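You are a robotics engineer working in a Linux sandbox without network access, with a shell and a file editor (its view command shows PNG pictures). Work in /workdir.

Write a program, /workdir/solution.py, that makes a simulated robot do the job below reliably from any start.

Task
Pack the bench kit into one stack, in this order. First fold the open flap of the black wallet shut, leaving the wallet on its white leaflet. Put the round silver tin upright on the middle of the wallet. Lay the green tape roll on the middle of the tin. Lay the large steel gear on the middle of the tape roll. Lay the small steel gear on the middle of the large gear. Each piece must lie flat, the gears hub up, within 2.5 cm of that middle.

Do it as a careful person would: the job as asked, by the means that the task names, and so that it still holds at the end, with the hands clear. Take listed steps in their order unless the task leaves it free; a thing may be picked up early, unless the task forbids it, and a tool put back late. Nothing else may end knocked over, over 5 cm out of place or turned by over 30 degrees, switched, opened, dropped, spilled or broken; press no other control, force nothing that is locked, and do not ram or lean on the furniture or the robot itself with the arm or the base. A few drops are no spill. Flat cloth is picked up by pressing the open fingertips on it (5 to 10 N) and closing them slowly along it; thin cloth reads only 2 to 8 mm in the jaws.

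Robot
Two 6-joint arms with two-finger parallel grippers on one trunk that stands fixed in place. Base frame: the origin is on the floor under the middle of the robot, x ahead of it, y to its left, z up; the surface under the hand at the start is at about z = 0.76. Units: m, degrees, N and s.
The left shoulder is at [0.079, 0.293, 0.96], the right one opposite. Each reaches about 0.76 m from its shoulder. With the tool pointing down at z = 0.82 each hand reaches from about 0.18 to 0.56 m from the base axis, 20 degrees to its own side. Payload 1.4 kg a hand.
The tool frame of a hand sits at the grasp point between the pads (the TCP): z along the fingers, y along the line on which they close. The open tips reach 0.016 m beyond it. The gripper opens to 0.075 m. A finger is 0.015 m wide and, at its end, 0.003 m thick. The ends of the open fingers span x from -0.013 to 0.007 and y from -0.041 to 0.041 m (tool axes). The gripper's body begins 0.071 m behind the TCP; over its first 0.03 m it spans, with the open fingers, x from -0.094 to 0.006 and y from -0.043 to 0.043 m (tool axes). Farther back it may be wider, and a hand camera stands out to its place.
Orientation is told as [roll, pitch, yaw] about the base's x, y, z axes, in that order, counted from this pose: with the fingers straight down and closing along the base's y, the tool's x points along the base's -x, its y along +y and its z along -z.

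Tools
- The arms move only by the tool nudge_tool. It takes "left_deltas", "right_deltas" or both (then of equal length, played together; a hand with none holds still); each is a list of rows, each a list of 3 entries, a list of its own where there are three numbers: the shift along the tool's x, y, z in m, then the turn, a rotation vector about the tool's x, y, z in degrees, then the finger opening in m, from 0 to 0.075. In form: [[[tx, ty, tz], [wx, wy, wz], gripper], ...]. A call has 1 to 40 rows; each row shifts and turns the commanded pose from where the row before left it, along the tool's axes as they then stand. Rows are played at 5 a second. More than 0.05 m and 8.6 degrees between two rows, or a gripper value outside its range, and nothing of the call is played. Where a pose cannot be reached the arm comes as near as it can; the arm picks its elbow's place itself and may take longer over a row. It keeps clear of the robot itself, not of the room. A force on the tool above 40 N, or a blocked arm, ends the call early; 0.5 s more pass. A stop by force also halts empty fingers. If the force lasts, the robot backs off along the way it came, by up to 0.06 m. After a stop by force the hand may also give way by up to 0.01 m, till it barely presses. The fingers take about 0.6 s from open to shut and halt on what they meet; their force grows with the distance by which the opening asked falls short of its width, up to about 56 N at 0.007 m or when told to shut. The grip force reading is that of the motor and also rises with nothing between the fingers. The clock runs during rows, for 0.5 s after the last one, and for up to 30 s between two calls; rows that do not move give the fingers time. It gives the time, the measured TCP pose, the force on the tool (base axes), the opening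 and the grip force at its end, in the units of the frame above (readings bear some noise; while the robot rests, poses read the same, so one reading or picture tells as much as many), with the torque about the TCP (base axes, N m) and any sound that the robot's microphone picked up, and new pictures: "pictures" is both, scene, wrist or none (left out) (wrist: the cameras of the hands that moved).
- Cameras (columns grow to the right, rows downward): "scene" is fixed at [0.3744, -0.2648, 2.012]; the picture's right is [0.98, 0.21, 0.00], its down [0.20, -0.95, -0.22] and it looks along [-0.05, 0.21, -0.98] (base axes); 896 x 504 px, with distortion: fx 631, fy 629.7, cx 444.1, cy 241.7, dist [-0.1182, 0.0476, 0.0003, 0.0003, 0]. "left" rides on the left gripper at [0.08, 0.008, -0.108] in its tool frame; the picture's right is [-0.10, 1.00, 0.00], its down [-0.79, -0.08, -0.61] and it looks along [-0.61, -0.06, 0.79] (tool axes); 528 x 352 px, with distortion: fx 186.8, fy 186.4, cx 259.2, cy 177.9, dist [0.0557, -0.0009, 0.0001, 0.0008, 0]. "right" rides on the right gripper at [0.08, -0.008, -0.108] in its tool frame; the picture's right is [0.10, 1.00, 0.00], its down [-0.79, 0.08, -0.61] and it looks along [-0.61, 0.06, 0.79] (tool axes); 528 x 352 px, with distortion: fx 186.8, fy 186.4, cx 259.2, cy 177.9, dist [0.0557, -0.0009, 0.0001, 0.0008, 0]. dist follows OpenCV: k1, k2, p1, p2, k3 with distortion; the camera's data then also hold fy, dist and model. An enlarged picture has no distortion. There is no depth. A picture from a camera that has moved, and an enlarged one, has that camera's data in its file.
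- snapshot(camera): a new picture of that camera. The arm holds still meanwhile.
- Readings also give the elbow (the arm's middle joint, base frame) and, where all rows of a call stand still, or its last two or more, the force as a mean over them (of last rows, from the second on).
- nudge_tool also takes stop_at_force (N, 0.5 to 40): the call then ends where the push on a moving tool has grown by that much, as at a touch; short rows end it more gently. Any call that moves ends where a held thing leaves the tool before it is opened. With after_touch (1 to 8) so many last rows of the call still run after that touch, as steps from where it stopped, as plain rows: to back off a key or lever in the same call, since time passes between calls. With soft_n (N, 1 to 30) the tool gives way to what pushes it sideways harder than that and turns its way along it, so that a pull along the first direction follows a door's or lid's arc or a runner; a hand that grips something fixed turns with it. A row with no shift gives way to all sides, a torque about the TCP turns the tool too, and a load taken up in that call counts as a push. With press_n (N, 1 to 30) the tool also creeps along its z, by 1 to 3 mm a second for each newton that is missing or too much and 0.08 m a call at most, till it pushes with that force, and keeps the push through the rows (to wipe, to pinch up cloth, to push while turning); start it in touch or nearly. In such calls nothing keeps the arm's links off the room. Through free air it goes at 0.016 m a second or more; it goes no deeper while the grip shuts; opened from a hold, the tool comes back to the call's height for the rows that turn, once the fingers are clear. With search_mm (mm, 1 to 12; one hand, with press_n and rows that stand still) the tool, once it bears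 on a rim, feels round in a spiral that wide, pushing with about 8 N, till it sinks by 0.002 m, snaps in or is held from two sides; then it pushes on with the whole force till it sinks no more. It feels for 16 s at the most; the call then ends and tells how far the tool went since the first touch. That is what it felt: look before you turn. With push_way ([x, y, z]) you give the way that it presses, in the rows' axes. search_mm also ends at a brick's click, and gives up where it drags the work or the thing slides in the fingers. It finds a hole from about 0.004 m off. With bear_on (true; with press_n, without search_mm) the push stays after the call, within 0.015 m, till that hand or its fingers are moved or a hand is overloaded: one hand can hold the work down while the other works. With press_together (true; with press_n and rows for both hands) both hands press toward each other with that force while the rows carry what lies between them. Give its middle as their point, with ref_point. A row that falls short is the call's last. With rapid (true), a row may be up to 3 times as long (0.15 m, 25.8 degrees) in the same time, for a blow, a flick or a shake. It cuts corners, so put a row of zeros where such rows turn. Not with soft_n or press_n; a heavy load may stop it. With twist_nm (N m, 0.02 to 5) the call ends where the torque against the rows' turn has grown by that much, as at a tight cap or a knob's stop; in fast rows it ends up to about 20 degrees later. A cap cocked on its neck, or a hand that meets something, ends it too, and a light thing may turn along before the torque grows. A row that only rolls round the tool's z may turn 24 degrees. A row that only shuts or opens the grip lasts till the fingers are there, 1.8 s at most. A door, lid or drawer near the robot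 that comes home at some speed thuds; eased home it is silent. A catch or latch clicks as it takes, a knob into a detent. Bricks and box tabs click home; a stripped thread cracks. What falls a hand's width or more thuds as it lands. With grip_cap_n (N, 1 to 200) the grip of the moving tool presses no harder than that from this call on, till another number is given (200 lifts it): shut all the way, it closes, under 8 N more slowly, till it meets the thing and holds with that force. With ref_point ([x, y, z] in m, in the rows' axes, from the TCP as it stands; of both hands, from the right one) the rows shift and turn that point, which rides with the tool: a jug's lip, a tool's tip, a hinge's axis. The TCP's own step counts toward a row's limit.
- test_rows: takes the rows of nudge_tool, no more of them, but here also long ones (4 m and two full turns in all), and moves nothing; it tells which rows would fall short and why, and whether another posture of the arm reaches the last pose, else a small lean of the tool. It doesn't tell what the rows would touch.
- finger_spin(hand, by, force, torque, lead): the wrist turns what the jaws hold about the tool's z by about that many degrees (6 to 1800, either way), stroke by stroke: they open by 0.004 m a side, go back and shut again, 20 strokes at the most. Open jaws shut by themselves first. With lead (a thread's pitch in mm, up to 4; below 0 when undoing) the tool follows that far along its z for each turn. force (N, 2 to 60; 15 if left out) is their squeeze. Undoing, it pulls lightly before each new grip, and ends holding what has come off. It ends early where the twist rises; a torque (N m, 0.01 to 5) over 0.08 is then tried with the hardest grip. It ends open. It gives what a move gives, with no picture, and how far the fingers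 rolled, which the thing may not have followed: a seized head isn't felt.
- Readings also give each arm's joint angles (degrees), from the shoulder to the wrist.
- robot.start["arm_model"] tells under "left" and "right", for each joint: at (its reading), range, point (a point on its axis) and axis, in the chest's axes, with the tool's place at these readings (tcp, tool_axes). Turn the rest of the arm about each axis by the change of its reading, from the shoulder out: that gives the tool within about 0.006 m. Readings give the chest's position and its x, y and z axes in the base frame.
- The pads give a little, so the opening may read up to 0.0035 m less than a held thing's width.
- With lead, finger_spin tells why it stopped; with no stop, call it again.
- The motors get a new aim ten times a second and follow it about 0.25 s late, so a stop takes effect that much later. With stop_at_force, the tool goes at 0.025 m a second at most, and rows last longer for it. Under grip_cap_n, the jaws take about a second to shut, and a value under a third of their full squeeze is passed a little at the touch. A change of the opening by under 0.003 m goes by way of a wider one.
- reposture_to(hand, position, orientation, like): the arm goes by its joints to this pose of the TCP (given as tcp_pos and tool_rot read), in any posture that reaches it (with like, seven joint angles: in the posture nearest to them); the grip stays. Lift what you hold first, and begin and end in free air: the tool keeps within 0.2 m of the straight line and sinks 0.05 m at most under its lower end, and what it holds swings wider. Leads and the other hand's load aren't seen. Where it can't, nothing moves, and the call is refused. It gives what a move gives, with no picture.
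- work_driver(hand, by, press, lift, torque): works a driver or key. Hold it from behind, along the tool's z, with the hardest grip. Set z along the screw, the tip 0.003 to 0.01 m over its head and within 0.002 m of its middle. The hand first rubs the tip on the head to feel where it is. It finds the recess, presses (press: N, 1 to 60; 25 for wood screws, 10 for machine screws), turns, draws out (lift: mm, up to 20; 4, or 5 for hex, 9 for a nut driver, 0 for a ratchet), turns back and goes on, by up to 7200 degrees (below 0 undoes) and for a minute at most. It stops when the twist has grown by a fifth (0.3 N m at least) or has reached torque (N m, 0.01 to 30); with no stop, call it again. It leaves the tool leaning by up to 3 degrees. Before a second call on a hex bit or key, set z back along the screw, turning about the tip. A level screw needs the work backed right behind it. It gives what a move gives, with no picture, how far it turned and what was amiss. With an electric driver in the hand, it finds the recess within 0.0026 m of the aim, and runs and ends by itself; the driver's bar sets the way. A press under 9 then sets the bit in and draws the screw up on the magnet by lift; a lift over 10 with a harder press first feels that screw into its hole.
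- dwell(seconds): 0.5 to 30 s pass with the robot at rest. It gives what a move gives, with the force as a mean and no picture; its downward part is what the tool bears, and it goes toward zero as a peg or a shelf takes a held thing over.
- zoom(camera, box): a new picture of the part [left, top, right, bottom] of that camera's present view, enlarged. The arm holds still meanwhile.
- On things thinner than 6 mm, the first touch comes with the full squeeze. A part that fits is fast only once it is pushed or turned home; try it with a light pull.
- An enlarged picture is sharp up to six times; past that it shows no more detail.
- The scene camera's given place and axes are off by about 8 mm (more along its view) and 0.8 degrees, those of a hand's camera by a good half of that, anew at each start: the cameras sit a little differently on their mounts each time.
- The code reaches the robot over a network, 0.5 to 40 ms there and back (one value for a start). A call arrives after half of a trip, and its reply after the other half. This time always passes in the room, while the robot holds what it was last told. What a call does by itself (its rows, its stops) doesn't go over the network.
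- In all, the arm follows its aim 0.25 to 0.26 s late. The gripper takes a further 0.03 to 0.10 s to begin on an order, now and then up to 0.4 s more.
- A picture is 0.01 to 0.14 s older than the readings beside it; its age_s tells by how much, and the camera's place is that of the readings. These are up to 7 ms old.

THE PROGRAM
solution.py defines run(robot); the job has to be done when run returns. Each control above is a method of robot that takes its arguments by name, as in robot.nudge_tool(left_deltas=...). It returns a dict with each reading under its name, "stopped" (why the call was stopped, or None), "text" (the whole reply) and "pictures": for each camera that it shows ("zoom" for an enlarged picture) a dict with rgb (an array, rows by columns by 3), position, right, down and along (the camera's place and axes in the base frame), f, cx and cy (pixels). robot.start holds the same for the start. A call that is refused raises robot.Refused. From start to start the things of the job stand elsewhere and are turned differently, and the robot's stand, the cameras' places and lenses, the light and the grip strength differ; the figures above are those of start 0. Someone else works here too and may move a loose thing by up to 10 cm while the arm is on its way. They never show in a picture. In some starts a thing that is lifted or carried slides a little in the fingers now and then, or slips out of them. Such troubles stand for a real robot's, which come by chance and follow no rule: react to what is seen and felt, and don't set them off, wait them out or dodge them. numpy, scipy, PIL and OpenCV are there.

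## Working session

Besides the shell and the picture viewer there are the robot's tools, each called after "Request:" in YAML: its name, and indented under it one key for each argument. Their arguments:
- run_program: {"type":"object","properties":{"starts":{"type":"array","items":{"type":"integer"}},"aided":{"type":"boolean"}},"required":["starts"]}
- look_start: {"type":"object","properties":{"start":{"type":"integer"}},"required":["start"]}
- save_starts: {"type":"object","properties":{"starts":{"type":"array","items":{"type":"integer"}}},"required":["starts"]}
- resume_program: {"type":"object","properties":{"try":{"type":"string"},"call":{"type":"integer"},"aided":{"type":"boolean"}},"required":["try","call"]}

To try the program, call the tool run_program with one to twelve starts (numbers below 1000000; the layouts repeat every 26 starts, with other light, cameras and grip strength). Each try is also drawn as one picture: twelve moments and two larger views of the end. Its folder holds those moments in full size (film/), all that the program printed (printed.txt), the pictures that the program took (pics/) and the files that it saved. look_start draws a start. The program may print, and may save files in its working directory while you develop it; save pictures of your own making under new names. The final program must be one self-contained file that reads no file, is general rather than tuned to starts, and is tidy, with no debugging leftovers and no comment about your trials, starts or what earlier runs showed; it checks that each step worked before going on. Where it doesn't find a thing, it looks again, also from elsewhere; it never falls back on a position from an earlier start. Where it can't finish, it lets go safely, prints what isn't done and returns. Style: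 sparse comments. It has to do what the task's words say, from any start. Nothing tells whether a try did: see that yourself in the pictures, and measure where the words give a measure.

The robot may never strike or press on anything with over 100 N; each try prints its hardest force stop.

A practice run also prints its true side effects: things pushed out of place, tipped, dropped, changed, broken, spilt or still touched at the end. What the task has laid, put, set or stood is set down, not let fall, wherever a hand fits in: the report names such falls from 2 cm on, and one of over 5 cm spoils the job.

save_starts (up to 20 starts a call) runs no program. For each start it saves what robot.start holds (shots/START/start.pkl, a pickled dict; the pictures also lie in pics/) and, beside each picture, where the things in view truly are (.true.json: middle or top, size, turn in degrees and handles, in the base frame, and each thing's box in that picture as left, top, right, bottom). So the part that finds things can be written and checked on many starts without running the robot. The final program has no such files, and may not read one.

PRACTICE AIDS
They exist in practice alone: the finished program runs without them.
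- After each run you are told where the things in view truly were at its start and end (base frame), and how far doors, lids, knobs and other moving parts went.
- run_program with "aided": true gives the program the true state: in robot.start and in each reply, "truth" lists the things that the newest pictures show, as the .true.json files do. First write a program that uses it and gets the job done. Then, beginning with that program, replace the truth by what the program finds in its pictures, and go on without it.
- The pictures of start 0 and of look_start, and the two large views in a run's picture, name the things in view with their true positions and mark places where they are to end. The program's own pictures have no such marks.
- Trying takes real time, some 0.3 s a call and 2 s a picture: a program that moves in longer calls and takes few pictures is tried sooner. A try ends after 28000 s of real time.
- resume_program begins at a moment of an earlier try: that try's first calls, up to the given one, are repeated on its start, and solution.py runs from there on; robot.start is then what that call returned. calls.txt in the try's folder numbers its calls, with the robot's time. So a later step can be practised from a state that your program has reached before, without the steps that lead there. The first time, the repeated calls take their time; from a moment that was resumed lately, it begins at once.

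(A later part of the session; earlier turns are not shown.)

View /workdir/runs/038_start143/film.png

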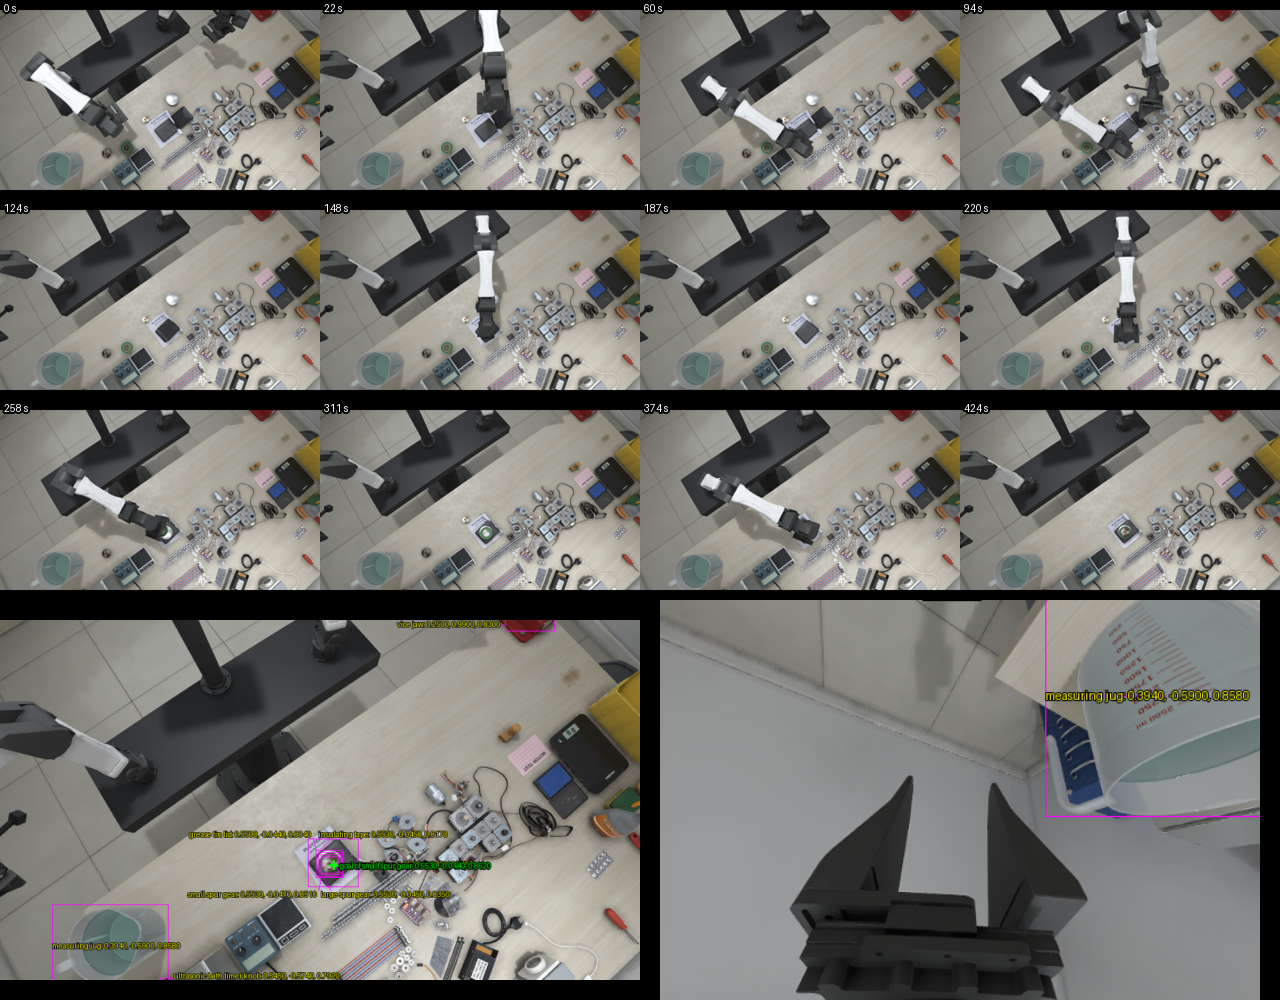

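```bash
cd /workdir && ls && wc -l vis.py srch.py wal.py arm.py fold.py eyes.py task.py && ls runs | tail -30
```

```text
__pycache__
a.txt
arm.py
b.txt
bench.pkl
build.py
built.py
dbg.py
dev.py
dev_solution.py
ends.py
eyes.py
fits.pkl
fold.py
last.sh
lib0.py
m.png
m1.png
m2.png
mont.py
old
pics
plot.py
runs
shots
solution.py
srch.py
start0
summ.py
t_b2.py
t_bath.py
t_bench.py
t_body.py
t_brute.py
t_c.py
t_cal.py
t_cal2.py
t_chroma.py
t_crop.py
t_ctl.py
t_dim.py
t_fing.py
t_fing2.py
t_fit.py
t_gnd.py
t_gnd2.py
t_grip.py
t_hand.py
t_l1.py
t_l2.py
t_lag.py
t_lag2.py
t_lag3.py
t_lag4.py
t_lag5.py
t_lag6.py
t_lag7.py
t_marg.py
t_marg2.py
t_mk.py
t_near.py
t_near2.py
t_neg.py
t_one.py
t_pinch.py
t_plan.py
t_q.py
t_reach.py
t_refit.py
t_refit2.py
t_reg.py
t_regw.py
t_scale.py
t_small.py
t_small2.py
t_srch.py
t_stk.py
t_tab.py
t_tall.py
t_trk.py
t_und.py
t_view.py
t_w4.py
t_w5.py
t_wal.py
t_wal2.py
t_wal3.py
t_walk.py
task.py
vis.py
wal.py
  394 vis.py
   49 srch.py
  158 wal.py
  373 arm.py
  220 fold.py
  248 eyes.py
  468 task.py
 1910 total
036_start114
036_start122
036_start124
036_start127
036_start128
036_start129
037_start130
037_start131
037_start132
037_start133
037_start134
037_start135
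037_start136
037_start137
037_start138
037_start139
037_start140
037_start141
038_start142
038_start143
038_start144
038_start145
038_start146
038_start147
038_start148
038_start149
038_start150
038_start151
038_start152
038_start153
```

```bash
cd /workdir && cat task.py
```

```text
from eyes import *

STEEP = 112
CORNER = np.array([0.0065, 0, 0.0155])
TIP_GAP = {TIN: 0.008, TAPE: 0.004, LARGE: 0.0012, SMALL: 0.0012}


def around(angle):
    """The angles that a flap may have by now; it rises when the base is pressed down."""
    return angle + np.arange(-28, 8, 7)


def grip_pose(piece, foot, heading, tilt):
    """The hand's pose for holding a piece that stands at foot."""
    axes = tool_axes(heading, tilt)
    pos = foot - axes @ [-0.002, 0, 0.008 if piece.teeth else 0.002]
    return Pose([*pos[:2], foot[2] + TIP_GAP[piece] - (axes @ CORNER)[2]], axes)


def forward_of(pose):
    return unit(np.cross(pose.axes[:, 1], UP))


def lookout(grip):
    """Where the hand's camera has a good view of what is to be gripped."""
    return moved(grip, 0.075 * UP - 0.02 * forward_of(grip))


def plan_grip(arms, piece, foot, seat, ground, failed):
    """The arm, heading and tilts for taking a piece from its foot to a seat without tipping it, or None."""
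    plans = []
    for arm, tilt in product(arms, range(6, 49, 3)):
        farthest = seat + arm.drift + 0.01 * unit((seat - arm.chain.points[0]) * [1, 1, 0])
        ends = {extra: grip_pose(piece, farthest, arm.heading(seat), tilt + extra) for extra in (0, 2, 4, 6, 9)}
        rooms = {extra: arm.chain.margin(end, moved(end, 0.02 * UP)) for extra, end in ends.items()}
        for turned in range(-60, 61, 15) if max(rooms.values()) > 3 else ():
            heading = arm.heading(foot) + turned
            start = grip_pose(piece, foot, heading, tilt)
            near = arm.chain.margin(*(moved(start, arm.drift + up * UP) for up in (0, 0.04)))
            if near > 3:
                cloud = [start.apply(HULL), arm.chain.forearm(start)]
                cloud += [cloud[0] - 0.035 * forward_of(start)] * (piece is TIN)
                outward = turned * arm.outward < 0
                cost = (ground.risk(np.vstack(cloud)) + np.interp(tilt, [6, 24, 39, 48], [3.6, 0, 3, 8])
                        + abs(turned) * (0.3 if outward else 0.1)
                        + 3 * sum(other is arm and abs(way - heading) < 10 for other, way in failed))
                plans += [(cost + 3 * extra + np.interp(min(near, far), [3, 12, 24], [18, 4, 0]), arm, heading, tilt, extra)
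                          for extra, far in rooms.items() if far > 3]
    blocked = set()
    for _, arm, heading, tilt, extra in sorted(plans, key=lambda plan: plan[0]):
        if (arm, heading, tilt) not in blocked:
            grip = grip_pose(piece, foot + arm.drift - [0.012, 0, 0.003], heading, tilt)
            back = forward_of(grip) * (-0.035 if piece is TIN else 0)
            if arm.reaches(arm.drawn_in(lookout(grip)), arm.drawn_in(moved(grip, back)), arm.drawn_in(grip)):
                return arm, heading, tilt, tilt + extra
            log("   blocked", arm.side, heading - arm.heading(foot), tilt)  #D
            blocked |= {(arm, heading, more) for more in range(tilt, 49)}
    return None


def free_spot(arms, piece, places, ground):
    """A bare spot between known places on the bench that both hands reach well."""
    patch = box_points([-1, -1, 0], [1, 1, 0], 0.25) * (piece.radius + 0.025)
    spots = [np.r_[(a + t * (b - a))[:2], TABLE] for a, b in product(places, repeat=2) for t in (0, 0.25, 0.5)]
    return min(spots, key=lambda spot: ground.risk(spot + patch)
               + 300 * sum(abs(np.linalg.norm((spot - arm.chain.points[0])[:2]) - 0.45) for arm in arms))


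class Folding:
    """Shuts the wallet: one hand pins its base while a finger of the other swings the flap over.

    A steep flap pushes an unpinned wallet along, so a hand on its own takes it the rest of the way in a pinch.
    """

    def __init__(self, eyes):
        self.eyes, self.arms = eyes, eyes.arms
        self.home, self.restored, self.room = None, 0, 0

    def run(self):
        angles, pressed, trouble = WIDE_OPEN, False, "it did not stay shut"
        for _ in range(11):
            try:
                wallet = self.eyes.find_wallet(angles)
                arm = min(self.arms, key=lambda arm: np.linalg.norm(wallet.pos - arm.chain.points[0]))
                sight = self.eyes.inspect_wallet(arm, angles)
                if sight.angle > 55:
                    self.home, angles, pressed = self.home or wallet, ANY_ANGLE, False
                    self.home = tamper(self.home)  #D
                    self.fold(arm, sight)
                elif sight.angle > (10 if pressed else 4):
                    self.press(arm, sight)
                    pressed = True
                elif not self.restore(arm, sight):
                    return
            except Failed as error:
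                fail(error)  #D
                trouble = error
                for arm in self.arms:
                    arm.back_off()
        raise Failed(f"folding the wallet did not work: {trouble}")

    def fold(self, first, sight):
        wallet, angle = self.eyes.wallet, sight.angle
        hinge = Pose([*sight.pose.pos[:2], wallet.pos[2]], wallet.axes)
        ground = Ground(self.eyes.scene, wallet.pos, wallet.pos)
        for x, radius in ((-0.08, 0.075), (-0.04, 0.075), (0, 0.055), (-0.055 * np.cos(np.radians(angle)), 0.05)):
            ground.clear(wallet.apply(np.array([x, 0, 0])), radius)
        ground.plan.origin += (hinge.pos - wallet.pos)[:2]
        pinch = angle < STEEP + 15 and plan_pinch(first, hinge, angle, ground)
        if pinch:
            log("PINCH", pinch.info)  #D
            self.turn_over(pinch, self.come_near(pinch, sight, None, ground))
            return
        stroke, hold, until = plan_fold(self.arms, hinge, angle, ground, self.room)
        log(stroke.info, hold and hold.info, until)  #D
        other, last = stroke.arm.other, 25
        if hold:
            stroke.arm.park()
            self.pin(other, (sight if first is other else self.eyes.inspect_wallet(other, around(angle))).at(hold))
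        else:
            other.park()
            if angle > STEEP + 7 and plan_pinch(first, hinge, STEEP + 5, ground):
                last = STEEP
        self.swing(stroke, self.come_near(stroke, sight, hold, ground), last, hold and until)

    def come_near(self, plan, sight, hold, ground):
        """Sight the wallet anew in the posture of the work, because the arm's errors change with it."""
        arm, angle = plan.arm, sight.angle
        arm.opening = OPEN
        arm.travel(viewpoint(arm, sight.at(plan.entry(angle)[0]), sight.pose, angle, hold, ground))
        sight = self.eyes.see_wallet(arm, sight.pose, around(angle), 0.045)
        if sight.score < 0.55:
            raise Failed("the flap is not where it was seen")
        return sight

    def pin(self, arm, pose, opening=0.0):
        arm.opening = opening
        arm.travel(moved(pose, 0.04 * UP))
        if not arm.lower(pose.pos, 0.015):
            raise Failed("the hand did not meet the wallet")
        arm.press(0.002)
        log("pinned", (arm.pose.pos - pose.pos) * 1e3, arm.force)  #D

    def swing(self, stroke, sight, last, pinned_until):
        arm = stroke.arm
        outside, under = (sight.at(pose) for pose in stroke.entry(sight.angle))
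        if arm.chain.margin(outside, under) < 2.5:
            self.room = stroke.room + 5
            raise Failed("the flap is farther off than it seemed")
        arm.move(arm.drawn_in(moved(outside, 0.04 * UP)), moved(outside, 0.012 * UP))
        arm.lower(outside.pos)
        peek(self.eyes, self.eyes.wallet.pos, "outside")  #D
        for t in (0.3, 0.6, 0.85, 1):
            arm.follow(moved(outside, t * (under.pos - outside.pos)))
        log("under", (arm.pose.pos - under.pos) * 1e3, arm.force)  #D
        peek(self.eyes, self.eyes.wallet.pos, "under")  #D
        for angle in np.linspace(sight.angle, last, 2 + int((sight.angle - last) / 7.5)):
            if pinned_until and angle < pinned_until:
                peek(self.eyes, self.eyes.wallet.pos, "leave")  #D
                arm.other.withdraw()
                pinned_until = None
            pose = sight.at(stroke.at(angle, np.interp(angle, [35, 70], [0.01, 0])))
            if arm.chain.margin(pose) < 3:
                self.room = stroke.room + 5
                break
            arm.follow(pose)
        arm.move(arm.drawn_in(moved(arm.here, 0.03 * UP + 0.02 * sight.pose.axes[:, 0])), free=False)
        arm.back_off()
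        arm.other.back_off()

    def turn_over(self, pinch, sight):
        arm = pinch.arm
        outside, astride = (sight.at(pose) for pose in pinch.entry(sight.angle))
        arm.move(arm.drawn_in(moved(outside, 0.03 * UP)), outside)
        arm.follow(astride)
        peek(self.eyes, self.eyes.wallet.pos, "astride")  #D
        try:
            arm.grip(0, grip_cap_n=10)
            log("pinched", arm.width * 1e3, (arm.pose.pos - astride.pos) * 1e3)  #D
            if arm.width < 0.003:
                raise Failed("the fingers missed the flap")
            for angle in np.linspace(sight.angle, pinch.until, 8)[1:]:
                arm.follow(sight.at(pinch.at(angle)))
                peek(self.eyes, self.eyes.wallet.pos, "turn")  #D
        finally:
            arm.grip(0.045)
            arm.shift(-0.05 * arm.axes[:, 2], free=False)

    def press(self, arm, sight):
        """Ease the half-shut flap home with the fingertips."""
        spots = [sight.pose.apply(flap_frame(a).apply(np.array([0.075, 0, THICK]))) for a in np.linspace(sight.angle, 0, 7)]
        axes = sight.skew.T @ arm.upright([spots[-1], spots[0] + 0.04 * UP])
        poses = [Pose(spot - 0.016 * axes[:, 2], axes) for spot in spots]
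        arm.opening = 0.0
        arm.travel(moved(poses[0], 0.03 * UP))
        for pose in poses[:-1]:
            arm.follow(moved(pose, 0.006 * UP))
        arm.lower(poses[-1].pos, 0.015, 0.0015)
        log("pressed", (arm.pose.pos - poses[-1].pos) * 1e3, arm.force)  #D
        arm.shift(0.04 * UP)

    def strayed(self):
        """The shift and the turn that would take the wallet back to where it lay before the folding."""
        wallet, home = self.eyes.wallet, self.home or self.eyes.wallet
        return home.apply(MIDDLE) - wallet.apply(MIDDLE), turn_of(home.axes @ wallet.axes.T)

    def restore(self, arm, sight):
        """Slide the shut wallet and its leaflet back if the folding has dragged them; False if it has not."""
        back, spin = self.strayed()
        log("dragged", back * 1e3, np.degrees(spin[2]))  #D
        if np.linalg.norm(back) < 0.028 and abs(spin[2]) < 0.3 or self.restored == 2:
            return False
        self.restored += 1
        middle = sight.pose.apply(MIDDLE)
        axes = turn(-spin / 2) @ sight.skew.T @ arm.upright([middle, middle + back, middle + 0.05 * UP])
        self.pin(arm, Pose(middle - 0.016 * axes[:, 2], axes), 0.04)
        peek(self.eyes, self.eyes.wallet.pos, "restore")  #D
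        arm.move(Pose(arm.pose.pos + back - 0.006 * UP, turn(spin) @ arm.axes), step=0.004, free=False)
        peek(self.eyes, self.eyes.wallet.pos, "restored")  #D
        arm.shift(0.04 * UP)
        return True


class Carry:
    """Takes one piece to its seat on the stack or, if no hand reaches both, to where the other can take it."""

    def __init__(self, eyes, piece, foot, seat, failed):
        ground = Ground(eyes.scene, eyes.wallet.pos, foot)
        ground.clear(foot, piece.radius + 0.012)
        plan = plan_grip(eyes.arms, piece, foot, seat, ground, failed)
        nearest = min(eyes.arms, key=lambda arm: np.linalg.norm(seat - arm.chain.points[0]))
        self.relay = plan is None or plan[0] is not nearest and plan[3] > plan[2]
        if self.relay:
            seat = free_spot(eyes.arms, piece, [seat, *eyes.places.values()], ground)
            log("RELAY", seat)  #D
            plan = plan_grip(eyes.arms, piece, foot, seat, ground, failed)
            if plan is None or np.linalg.norm(seat - foot) < 0.03:
                raise Failed(f"no hand reaches both the {piece.name} and the stack")
        self.arm, self.heading, self.tilt, self.end_tilt = plan
        failed.append((self.arm, self.heading))
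        log("PLAN", piece.name, self.arm.side, self.heading - self.arm.heading(foot), self.tilt, self.end_tilt)  #D
        self.eyes, self.piece, self.foot, self.seat = eyes, piece, foot + self.arm.drift, seat + self.arm.drift
        self.held = self.taken = None

    def run(self):
        try:
            self.pick()
            if self.relay:
                self.hand_over()
            else:
                self.place()
        except Failed:
            if self.taken:
                self.set_down(self.taken)
            raise
        finally:
            if self.taken:
                self.release()

    def hand_over(self):
        arm, taken = self.arm, self.taken
        spin = turn(np.radians(arm.heading(self.seat) - self.heading) * UP)
        self.set_down(Pose([*self.seat[:2], taken.pos[2]], spin @ taken.axes))
        self.eyes.places[self.piece] = self.seat - arm.drift

    def grip_for(self, sight):
        lean = Pose(sight.pose.pos, turn(righting(UP, sight.pose.axes[:, 2])))
        return sight.command(lean @ grip_pose(self.piece, np.zeros(3), self.heading, self.tilt))

    def spot(self, guess, within):
        seen = self.eyes.see(self.arm, self.piece, guess, within)
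        return seen and level_sight(self.arm, seen)

    def pick(self):
        arm, piece = self.arm, self.piece
        grip = grip_pose(piece, self.foot, self.heading, self.tilt)
        back = -forward_of(grip)
        arm.opening = OPEN
        arm.travel(arm.drawn_in(lookout(grip)))
        sight = self.spot(Pose(self.foot), 0.04)
        if not sight:
            raise Failed(f"the {piece.name} is not where it was seen")
        # The tin only just fits the jaws, so they come at it from behind.
        offset = 0.035 * back + 0.006 * UP if piece is TIN else (piece.height + 0.008) * UP
        ready = moved(self.grip_for(sight), offset)
        arm.move(arm.drawn_in(moved(ready, 0.035 * UP)), ready, step=0.015)
        arm.settle(ready.pos, 0.002, 0.004, 1)
        first, sight = sight, self.spot(sight.expected(arm), 0.008)
        if not sight or np.linalg.norm(righting(*(s.expected(arm).axes[:, 2] for s in (first, sight)))) > 0.12:
            raise Failed(f"the {piece.name} has moved")
        grip = self.grip_for(sight)
        if piece is TIN:
            for way in (0.028, 0.018, 0.009, 0):
                arm.settle(grip.pos + way * back, 0.0009, 0.004, 2)
        else:
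            arm.opening = min(OPEN, 2 * piece.radius + 0.018)
            arm.settle(np.r_[grip.pos[:2], arm.pose.pos[2]], 0.002, 0.01, 1)
            arm.lower(grip.pos)
        if arm.pose.pos[2] > grip.pos[2] + 0.0065:
            raise Failed(f"the fingers did not get down beside the {piece.name}")
        log("at grip", (arm.pose.pos - grip.pos) * 1e3, arm.force)  #D
        self.taken, self.held = arm.here, arm.pose.inverse() @ sight.expected(arm)
        self.held.pos[1] = 0
        arm.grip(0, grip_cap_n=35)
        log("gripped", arm.width * 1e3)  #D
        if arm.width > 2 * piece.radius + 0.002:
            arm.shift(0.003 * UP, free=False)
        self.check_grip()
        arm.shift(0.035 * UP, step=0.012)

    def check_grip(self):
        if abs(self.arm.width + 0.0015 - 2 * self.piece.radius) > 0.005:
            raise Failed(f"the {self.piece.name} is not properly in the fingers")

    def look(self, guess, within):
        """Measure the piece in the hand and sight the seat below it, if that shows, in one picture."""
        arm, piece, eyes = self.arm, self.piece, self.eyes
        self.check_grip()
        below = None if piece is TIN else PIECES[PIECES.index(piece) - 1]
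        top = Pose(below.height * UP if below else SEAT)
        under, hanging = guess @ top.inverse(), arm.pose @ self.held
        rim = circle(below.radius + within, 0, 0.02)[:, :3] if below else Wallet(0).slabs[0].apply(Wallet.rim[::9, :3])
        points = np.vstack([under.apply(rim), hanging.apply(circle(piece.radius, piece.face, 0.02)[:, :3])])
        view = eyes.hand_view(arm, points, 0.012 if below else 0.02)
        hanging = eyes.see(arm, piece, hanging, 0.006, view)
        if not hanging:
            raise Failed(f"the {piece.name} has slid too far in the fingers")
        self.held = arm.pose.inverse() @ hanging
        view.cover(*map(hanging.apply, piece.hulls))
        if below:
            seen = eyes.see(arm, below, under, within, view)
            sight = seen and level_sight(arm, seen)
        else:
            sight = eyes.see_wallet(arm, under, [0], within, view)
        if not sight or not below and sight.score < 0.8:
            return None
        sight.pose = sight.pose @ top
        return sight

    def over(self, sight, gap, axes):
        """Where the tool has to be, in that attitude, for the piece to hang that high over its seat."""
        return Pose(sight.pose.pos + gap * UP - sight.skew @ axes @ self.held.pos, axes)

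    def approach(self):
        """Carry the piece to where the camera sees the seat past it."""
        arm, wallet = self.arm, self.eyes.wallet
        end = grip_pose(self.piece, self.seat, arm.heading(self.seat), self.end_tilt)
        # The leaflet curls over the hinge, so from that side only the wallet's far end can be sighted.
        curled = self.piece is TIN and wallet.axes[:, 0] @ forward_of(end) < -0.4
        for height in (0.11, 0.13) if curled else (0.05, 0.1):
            arm.carry(arm.drawn_in(moved(end, height * (UP - 0.03 * (self.end_tilt - 27) * forward_of(end)))))
            sight = self.look(Pose(self.seat, wallet.axes), 0.035)
            if sight:
                drift = (sight.pose.pos - self.seat) * [1, 1, 0]
                arm.drift, self.seat = arm.drift + drift, self.seat + drift
                log("drift", arm.side, arm.drift * 1e3)  #D
                return sight, curled
        raise Failed("the stack is not where it was seen")

    def place(self):
        """Bring the piece to within a hair of its seat; pressing it on would drag the stack."""
        arm, piece, sight, curled = self.arm, self.piece, None, False
        most_aside, most_gap = {TIN: (0.006, 0.0045), SMALL: (0.0035, 0.0027)}.get(piece, (0.005, 0.0035))
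        for _ in range(12):
            if not sight:
                sight, curled = self.approach()
            tip = righting((arm.pose @ self.held).axes[:, 2], sight.expected(arm).axes[:, 2])
            dip = piece.radius * max(0, np.linalg.norm(tip) - 0.06)
            miss = self.over(sight, dip, arm.pose.axes).pos - arm.pose.pos
            aside, level, gap = np.hypot(*miss[:2]), np.linalg.norm(tip) < 0.2, -miss[2]
            log("place", _, "miss", miss * 1e3, "tip", np.degrees(tip)[:2])  #D
            if level and gap < most_gap and aside < most_aside:
                return
            if level and most_gap < gap < 0.026 and aside < 0.007:
                seated = arm.pose.pos + miss
                for height in (0.008, 0.002) if gap > 0.012 else (0.002,):
                    arm.nudge(seated + height * UP)
                most_gap = min(most_gap + 0.0012, 0.009)
            else:
                self.line_up(sight, tip)
            fresh = self.look(sight.expected(arm), 0.008)
            if not curled:
                sight = fresh if fresh and np.linalg.norm(fresh.pose.pos - sight.pose.pos) < 0.01 else None
        raise Failed(f"the {piece.name} could not be lined up with the stack")

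    def line_up(self, sight, tip):
        """Hang the piece a little over its seat, as level as the reach allows."""
        arm = self.arm
        for pitch in sorted(np.linspace(-0.16, 0.16, 17), key=abs):
            axes = turn(tip) @ arm.pose.axes @ turn([0, pitch, 0])
            pose = self.over(sight, 0.017, axes)
            if arm.chain.margin(pose) > 3 and self.over(sight, 0, axes).apply(BODY)[:, 2].min() > TABLE + 0.025:
                break
        else:
            raise Failed(f"the {self.piece.name} cannot be laid level from this grip")
        rise = pose.pos[2] - arm.pose.pos[2]
        between = moved(arm.here, rise * UP) if rise > 0 else moved(pose, -rise / 2 * UP)
        arm.move(between, pose, step=0.01)

    def set_down(self, pose):
        """Stand the piece, if it is still held, where the hand in that pose has it on the bench."""
        arm = self.arm
        arm.grip(0)
        if arm.width > 0.006 and np.linalg.norm(arm.pose.pos - pose.pos) > 0.01:
            arm.move(arm.drawn_in(moved(arm.here, 0.03 * UP)))
            arm.carry(moved(pose, 0.04 * UP))
            arm.lower(pose.pos, 0.008)

    def release(self):
        arm, back = self.arm, -forward_of(self.arm.pose)
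        if arm.width < 0.006:
            arm.back_off()
            return
        arm.grip(max(2 * self.piece.radius, arm.width) + 0.012)
        first = moved(arm.here, 0.006 * UP + 0.03 * back if self.piece is TIN else 0.02 * UP)
        arm.move(first, step=0.006, free=False)
        arm.move(arm.drawn_in(moved(first, 0.035 * UP + 0.02 * back)))


class Job:
    def __init__(self, robot):
        self.arms = [Arm(robot, "left"), Arm(robot, "right")]
        self.arms[1].other, self.arms[0].other = self.arms
        self.eyes = Eyes(robot, self.arms)
        self.folding, self.done = Folding(self.eyes), 0

    def run(self):
        self.eyes.park()
        for arm in self.arms:
            self.eyes.calibrate(arm)
        self.folding.run()
        self.done = 1
        self.stack()

    def stack(self):
        begun, trouble, tried = 0, "it did not stay in place", {piece: [] for piece in PIECES}
        for _ in range(14):
            try:
                laid, seat, stray = self.eyes.count_stacked(begun)
                self.done = 1 + laid
                if laid == len(PIECES):
                    return
                piece, begun = PIECES[laid], max(begun, laid + 1)
                foot = self.eyes.find(piece) if stray is None else stray
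                Carry(self.eyes, piece, foot, seat, tried[piece]).run()
            except Failed as error:
                fail(error)  #D
                trouble = error
                for arm in self.arms:
                    arm.back_off()
        raise Failed(trouble)


def run(robot):
    job = Job(robot)
    try:
        job.run()
        print("The wallet is shut and all four pieces are stacked on it.")
        slid = np.linalg.norm(job.folding.strayed()[0])
        if slid > 0.045:
            print(f"Not done: keeping the wallet in its place on the leaflet (it has slid {100 * slid:.0f} cm).")
    except Failed as error:
        steps = ["folding the wallet"] + [f"stacking the {piece.name}" for piece in PIECES]
        print(f"Not done: {', '.join(steps[job.done:])} ({error}).")
        for arm in job.arms:
            with suppress(Failed):
                arm.back_off()
                arm.park()
```

```bash
cd /workdir && cat fold.py
```

```text
from arm import *
from wal import *
from scipy.spatial import cKDTree


class Ground:
    """Where the scene picture shows anything but bare bench; what is bulky or well off the work may be tall."""

    def __init__(self, view, wallet, spot):
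        self.plan = Plan(view, np.array([0.45, 0.0, TABLE + 0.015]), 0.75, 0.003)
        sharp = np.log(self.plan.rgb.astype(np.float32) + 8)
        colour = blur(sharp, 1.0)
        slope, soft = (np.hypot(*(cv2.Sobel(image.mean(2), -1, a, 1 - a, scale=0.125) for a in (0, 1)))
                       for image in (sharp, colour))
        x, y = np.meshgrid(*(self.plan.origin[:, None] + self.plan.step * np.arange(len(slope))))
        colour -= np.median(colour[(np.hypot(x - 0.45, y) < 0.24) & (slope < 0.02) & self.plan.valid], 0)
        self.busy = ((slope > 0.07) | (colour.mean(2) < -0.7) | (np.ptp(colour, axis=2) > 0.25)).astype(np.uint8)
        faint = self.busy | (soft > 0.028) | (blur(colour[..., 2] - colour[..., 0], 1.5) > 0.085)
        bulky = cv2.morphologyEx(faint, cv2.MORPH_OPEN, cv2.getStructuringElement(cv2.MORPH_ELLIPSE, (23, 23)))
        bulky[(x < 0.28) | (np.hypot(x, y) < 0.38)] = 0
        self.tall = self.without(self.busy.copy(), spot, 0.21, 0.035) + 1.5 * self.without(bulky, wallet, 0.23, 0.035)

    def without(self, cells, centre, radius, fade):
        """Wipe a disc from the cells and give the nearness to those that are left."""
        cell = (centre[:2] - self.plan.origin) / self.plan.step
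        cv2.circle(cells, (int(cell[0]), int(cell[1])), int(radius / self.plan.step), 0, -1)
        return np.exp(-(cv2.distanceTransform(1 - cells, cv2.DIST_L2, 3) * self.plan.step / fade) ** 2)

    def clear(self, centre, radius):
        self.near = self.without(self.busy, centre, radius, 0.015)

    def risk(self, points):
        """Grows with the cluttered area that the points are over, the more the lower they are."""
        points = points[np.argsort(points[:, 2])]
        points = points[np.unique(np.floor(points[:, :2] / 0.015) @ [1, 1000], return_index=True)[1]]
        cells, height = (points[:, :2] - self.plan.origin) / self.plan.step, points[:, 2] - TABLE
        low = np.interp(height, [0.01, 0.025, 0.04, 0.06, 0.075, 0.2], [4, 1.5, 0.6, 0.45, 0.05, 0])
        high = np.interp(height, [0.2, 0.24], [0.5, 0])
        return float(sample(self.near, cells) @ low + sample(self.tall, cells) @ high)


def flap_gap(points):
    """Distance of points, given in the flap's frame, from the flap."""
    half = np.array([LENGTH / 2, HALF_WIDTH, THICK / 2])
    return np.linalg.norm(np.maximum(np.abs(points - half * [1, 0, 1]) - half, 0), axis=-1).min()


class Stroke:
    """One way to bring the lower of two open fingers behind the flap; poses are in the hinge's frame."""
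    fingers = {side: finger_points(side, OPEN) for side in (-1, 1)}

    def __init__(self, arm, axes, across, radius):
        self.arm, self.axes, self.across, self.radius = arm, axes, across, radius
        lower = -1 if axes[2, 1] > 0 else 1
        self.tip = np.array([0.001, lower * OPEN / 2, 0.016])
        self.finger = self.fingers[lower]
        self.rest = np.vstack([self.fingers[-lower][::5], BODY])

    def at(self, angle, inward=0.0):
        """The hand's pose when the finger just touches the flap at that angle; its score is the tip's gap."""
        flap, spot = flap_frame(angle), np.array([self.radius - inward, self.across, 0])
        local = (self.finger - self.tip) @ self.axes.T @ flap.axes + spot
        gap = -local[(local[:, 0] < LENGTH) & (np.abs(local[:, 1]) < HALF_WIDTH), 2].min()
        return Pose(flap.apply(spot + (THICK + gap) * UP) - self.axes @ self.tip, self.axes, gap)

    def entry(self, angle):
        """The poses just outside the flap's outline and under the flap."""
        flap, under = flap_frame(angle), self.at(angle + 4)
        way = flap.axes @ unit(self.axes[:, 2] @ flap.axes * [1, 1, 0])
        for back in np.arange(0.02, 0.12, 0.005):
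            outside = Pose(under.pos - back * way, self.axes)
            finger = outside.apply(self.finger)
            if min(flap_gap(flap.local(finger + rise * UP)) for rise in np.arange(0, 0.05, 0.01)) > 0.008:
                break
        return outside, under


def strokes(arms, hinge, angle, ground, wanted):
    """Ways to fold the flap, the safest first; wanted is the room that the joints should have."""
    found = []
    angles = np.linspace(angle, 10, 6)
    spins = (-112, -90, -70, -57, -45, 45, 57, 70, 90, 112)
    spots = ((-0.031, 0.092), (-0.031, 0.075), (-0.022, 0.086), (0, 0.086), (0.022, 0.086), (0.031, 0.075), (0.031, 0.092))
    for arm, turned, tilt, spin in product(arms, range(-80, 81, 10), (46, 54, 62, 69, 75), spins):
        axes = hinge.axes.T @ tool_axes(arm.heading(hinge.pos) + turned, tilt, spin)
        for across, radius in spots:
            stroke = Stroke(arm, axes, across, radius)
            first = stroke.at(angle)
            if first.score > 0.022 or arm.chain.margin(hinge @ first) < 2:
                continue
            poses = [stroke.at(a) for a in angles]
            hold = min(HALF_WIDTH - abs(across), LENGTH - radius)
            slant = max(pose.score for pose in poses[:4]) / hold
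            gap = min(flap_gap(flap_frame(a).local(pose.apply(stroke.rest))) for a, pose in zip(angles, poses))
            if slant > 2.2 or gap < 0.008:
                continue
            entry = [hinge @ pose for pose in stroke.entry(angle)]
            room = arm.chain.margin(*entry, *(hinge @ pose for pose in poses))
            cloud = np.vstack([pose.apply(HULL) for pose in entry] + [arm.chain.forearm(pose) for pose in entry])
            low = min(cloud[:, 2].min(), (hinge @ poses[-1]).apply(HULL)[:, 2].min()) - TABLE
            if room > 2 and low > 0.007:
                stroke.info = dict(side=arm.side, turned=turned, tilt=tilt, spin=spin, across=across, slant=round(slant, 2), gap=round(gap * 1e3), room=round(room), low=round(low * 1e3), risk=round(ground.risk(cloud), 1))  #D
                stroke.room = room
                stroke.cost = (20 * slant ** 2 + ground.risk(cloud) + 500 * max(0, 0.02 - gap) + 700 * max(0, 0.03 - low)
                               + 1000 * (0.022 - hold) + np.interp(room, [2, 10, 16], [25, 5, 0]) + 10 * max(0, wanted - room))
                found.append(stroke)
    return sorted(found, key=lambda stroke: stroke.cost)


class Pinch:
    """One way to take the flap's edge between the fingers and turn it; poses are in the hinge's frame."""

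    def __init__(self, arm, slant, side, until):
        way = np.array([np.cos(slant), np.sin(slant), 0])
        axes = np.c_[np.cross(way, side * UP), side * UP, -way]
        self.arm, self.until = arm, until
        self.grip = Pose([0.078, 0, THICK / 2] + way * [0.02, 0.032, 0], axes)

    def at(self, angle):
        return flap_frame(angle) @ self.grip

    def entry(self, angle):
        """The poses just clear of the flap and astride it."""
        astride = self.at(angle)
        return moved(astride, -0.05 * astride.axes[:, 2]), astride


def plan_pinch(arm, hinge, angle, ground):
    """The safest pinch for a flap at that angle, or None."""
    plans = []
    for slant, side, until in product(np.radians(range(-75, 76, 15)), (-1, 1), (30, 40, 50)):
        pinch = Pinch(arm, slant, side, until)
        poses = [hinge @ pose for a in np.linspace(angle + 4, until, 4) for pose in pinch.entry(a)]
        cloud = np.vstack([pose.apply(HULL) for pose in poses])
        room, low = arm.chain.margin(*poses), cloud[:, 2].min() - TABLE
        if room > 4 and low > 0.025:
            pinch.info = dict(side=arm.side, slant=round(np.degrees(slant)), flip=side, until=until, room=round(room), low=round(low * 1e3), risk=round(ground.risk(cloud), 1))  #D
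            plans.append((ground.risk(cloud) + max(0, 15 - room) + 400 * max(0, 0.045 - low) + 0.4 * until, pinch))
    return min(plans, key=lambda plan: plan[0], default=(0, None))[1]


def holds(arm, hinge, ground):
    """Poses, in the hinge's frame, in which shut fingers press the wallet's base down."""
    found, points = [], hand_points(0)
    outward = np.cross(UP, hinge.pos - arm.chain.points[0]) * arm.outward
    way_out = (UP + unit(outward)) @ hinge.axes
    for turned, tilt, spin in product(range(-75, 76, 15), (15, 28, 40, 52), (-90, -45, 0, 45, 90)):
        axes = hinge.axes.T @ tool_axes(arm.heading(hinge.pos) + turned, tilt, spin)
        for across in (-0.018, 0, 0.018):
            pose = Pose([-0.084, across, 0] - 0.016 * axes[:, 2], axes)
            placed = hinge @ pose
            room = arm.chain.margin(placed, Pose(placed.pos + 0.04 * UP, placed.axes))
            if room > 4 and (placed.apply(BODY)[:, 2] > TABLE + 0.03).all():
                pose.cloud = pose.apply(points)
                pose.leaving = np.vstack([pose.cloud[::3] + 0.025 * UP + t * way_out for t in (0, 0.04, 0.08, 0.12)])
                pose.score = (ground.risk(hinge.apply(pose.cloud)) + max(0, 12 - room) + 0.15 * max(0, 36 - room)
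                              + 0.05 * tilt + 100 * abs(across))
                pose.info = (turned, tilt, spin, across, round(room))  #D
                found.append(pose)
    return sorted(found, key=lambda pose: pose.score)


def plan_fold(arms, hinge, angle, ground, room):
    """A stroke, a hold for the other hand (or None) and the angle down to which that can stay."""
    plans = []
    angles = np.r_[angle, np.arange(120, 59, -15)]
    options = strokes(arms, hinge, angle, ground, room)
    for arm, other in (arms, arms[::-1]):
        mine = [stroke for stroke in options if stroke.arm is arm][:25]
        plans += [(stroke.cost + 60, stroke, None, angle) for stroke in mine[:1]]
        presses = holds(other, hinge, ground) if mine else []
        for hold in presses:
            hold.free = np.array([flap_gap(flap_frame(a).local(hold.cloud)) for a in angles]) > 0.015
        for stroke in mine:
            trees = [cKDTree(stroke.at(a).apply(HULL)) for a in angles]
            for hold in presses:
                least = stroke.cost + hold.score
                if least >= min(plan[0] for plan in plans):
                    break
                until = None
                for a, tree, free in zip(angles, trees, hold.free):
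                    if not free or tree.query(hold.cloud, distance_upper_bound=0.03)[0].min() < 0.03:
                        break
                    if min(tree.query(hold.leaving)[0].min(), flap_gap(flap_frame(a).local(hold.leaving)) + 0.015) > 0.03:
                        until = a
                if until is not None and until <= 105:
                    plans.append((least + 0.4 * (until - 60), stroke, hold, until))
    if not plans:
        raise Failed("no hand can get behind the wallet's flap")
    return min(plans, key=lambda plan: plan[0])[1:]


def viewpoint(arm, pose, hinge, angle, hold, ground):
    """A pose near the given one, in much the same posture, from which the hand's camera sees the wallet well."""
    shape, points = Wallet(angle), HULL[::3]
    rims = [hinge.apply(slab.apply(shape.rim[::6, :3])) for slab in shape.slabs]
    holder = hold and cKDTree(hinge.apply(hold.cloud))
    sideways, pitch = unit(pose.axes[:, 0] * [1, 1, 0]), unit(np.cross(UP, pose.axes[:, 2]))
    spin = np.sign(arm.chain.solve(pose)[0][5]) * pose.axes[:, 2]
    choices = []
    for dip, roll in product((0, 0.2, 0.4), (0, 0.35, 0.7)):
        axes = turn(dip * pitch) @ turn(roll * spin) @ pose.axes
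        lowest = (points @ axes[2]).min() + pose.pos[2]
        for up, back, aside in product((0, 0.03, 0.06), (0.02, 0.06, 0.1, 0.14), (-0.04, 0, 0.04, 0.08)):
            pos = pose.pos + max(TABLE + 0.095 + up - lowest, 0.03) * UP + aside * sideways + back * np.cross(UP, pitch)
            place, shown = Pose(pos, axes), []
            camera = place @ arm.camera
            for rim in rims:
                x, y, z = camera.local(rim).T
                shown.append(((np.abs(x) < 1.1 * z) & (y > -0.74 * z) & (y < 0)).mean())
            sight = unit(rims[1].mean(0) - camera.pos)
            facing = abs(sight @ hinge.axes @ shape.slabs[1].axes[:, 2])
            worth = (2 * sum(shown) + min(facing, 0.4) + min(-sight[2], 0.4) - 2.5 * np.linalg.norm(pos - pose.pos)
                     - 0.8 * dip - 0.3 * roll - 0.02 * ground.risk(place.apply(BODY)))
            choices.append((worth, place))
    for _, place in sorted(choices, key=lambda choice: -choice[0]):
        if arm.chain.margin(place) > 3 and not (hold and holder.query(place.apply(points))[0].min() < 0.04):
            print("viewpoint", round(_, 2), np.round((place.pos - pose.pos) * 1e3), np.round(np.degrees(turn_of(pose.axes.T @ place.axes))))  #D
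            return place
    raise Failed("there is no place from which to look at the flap")
```

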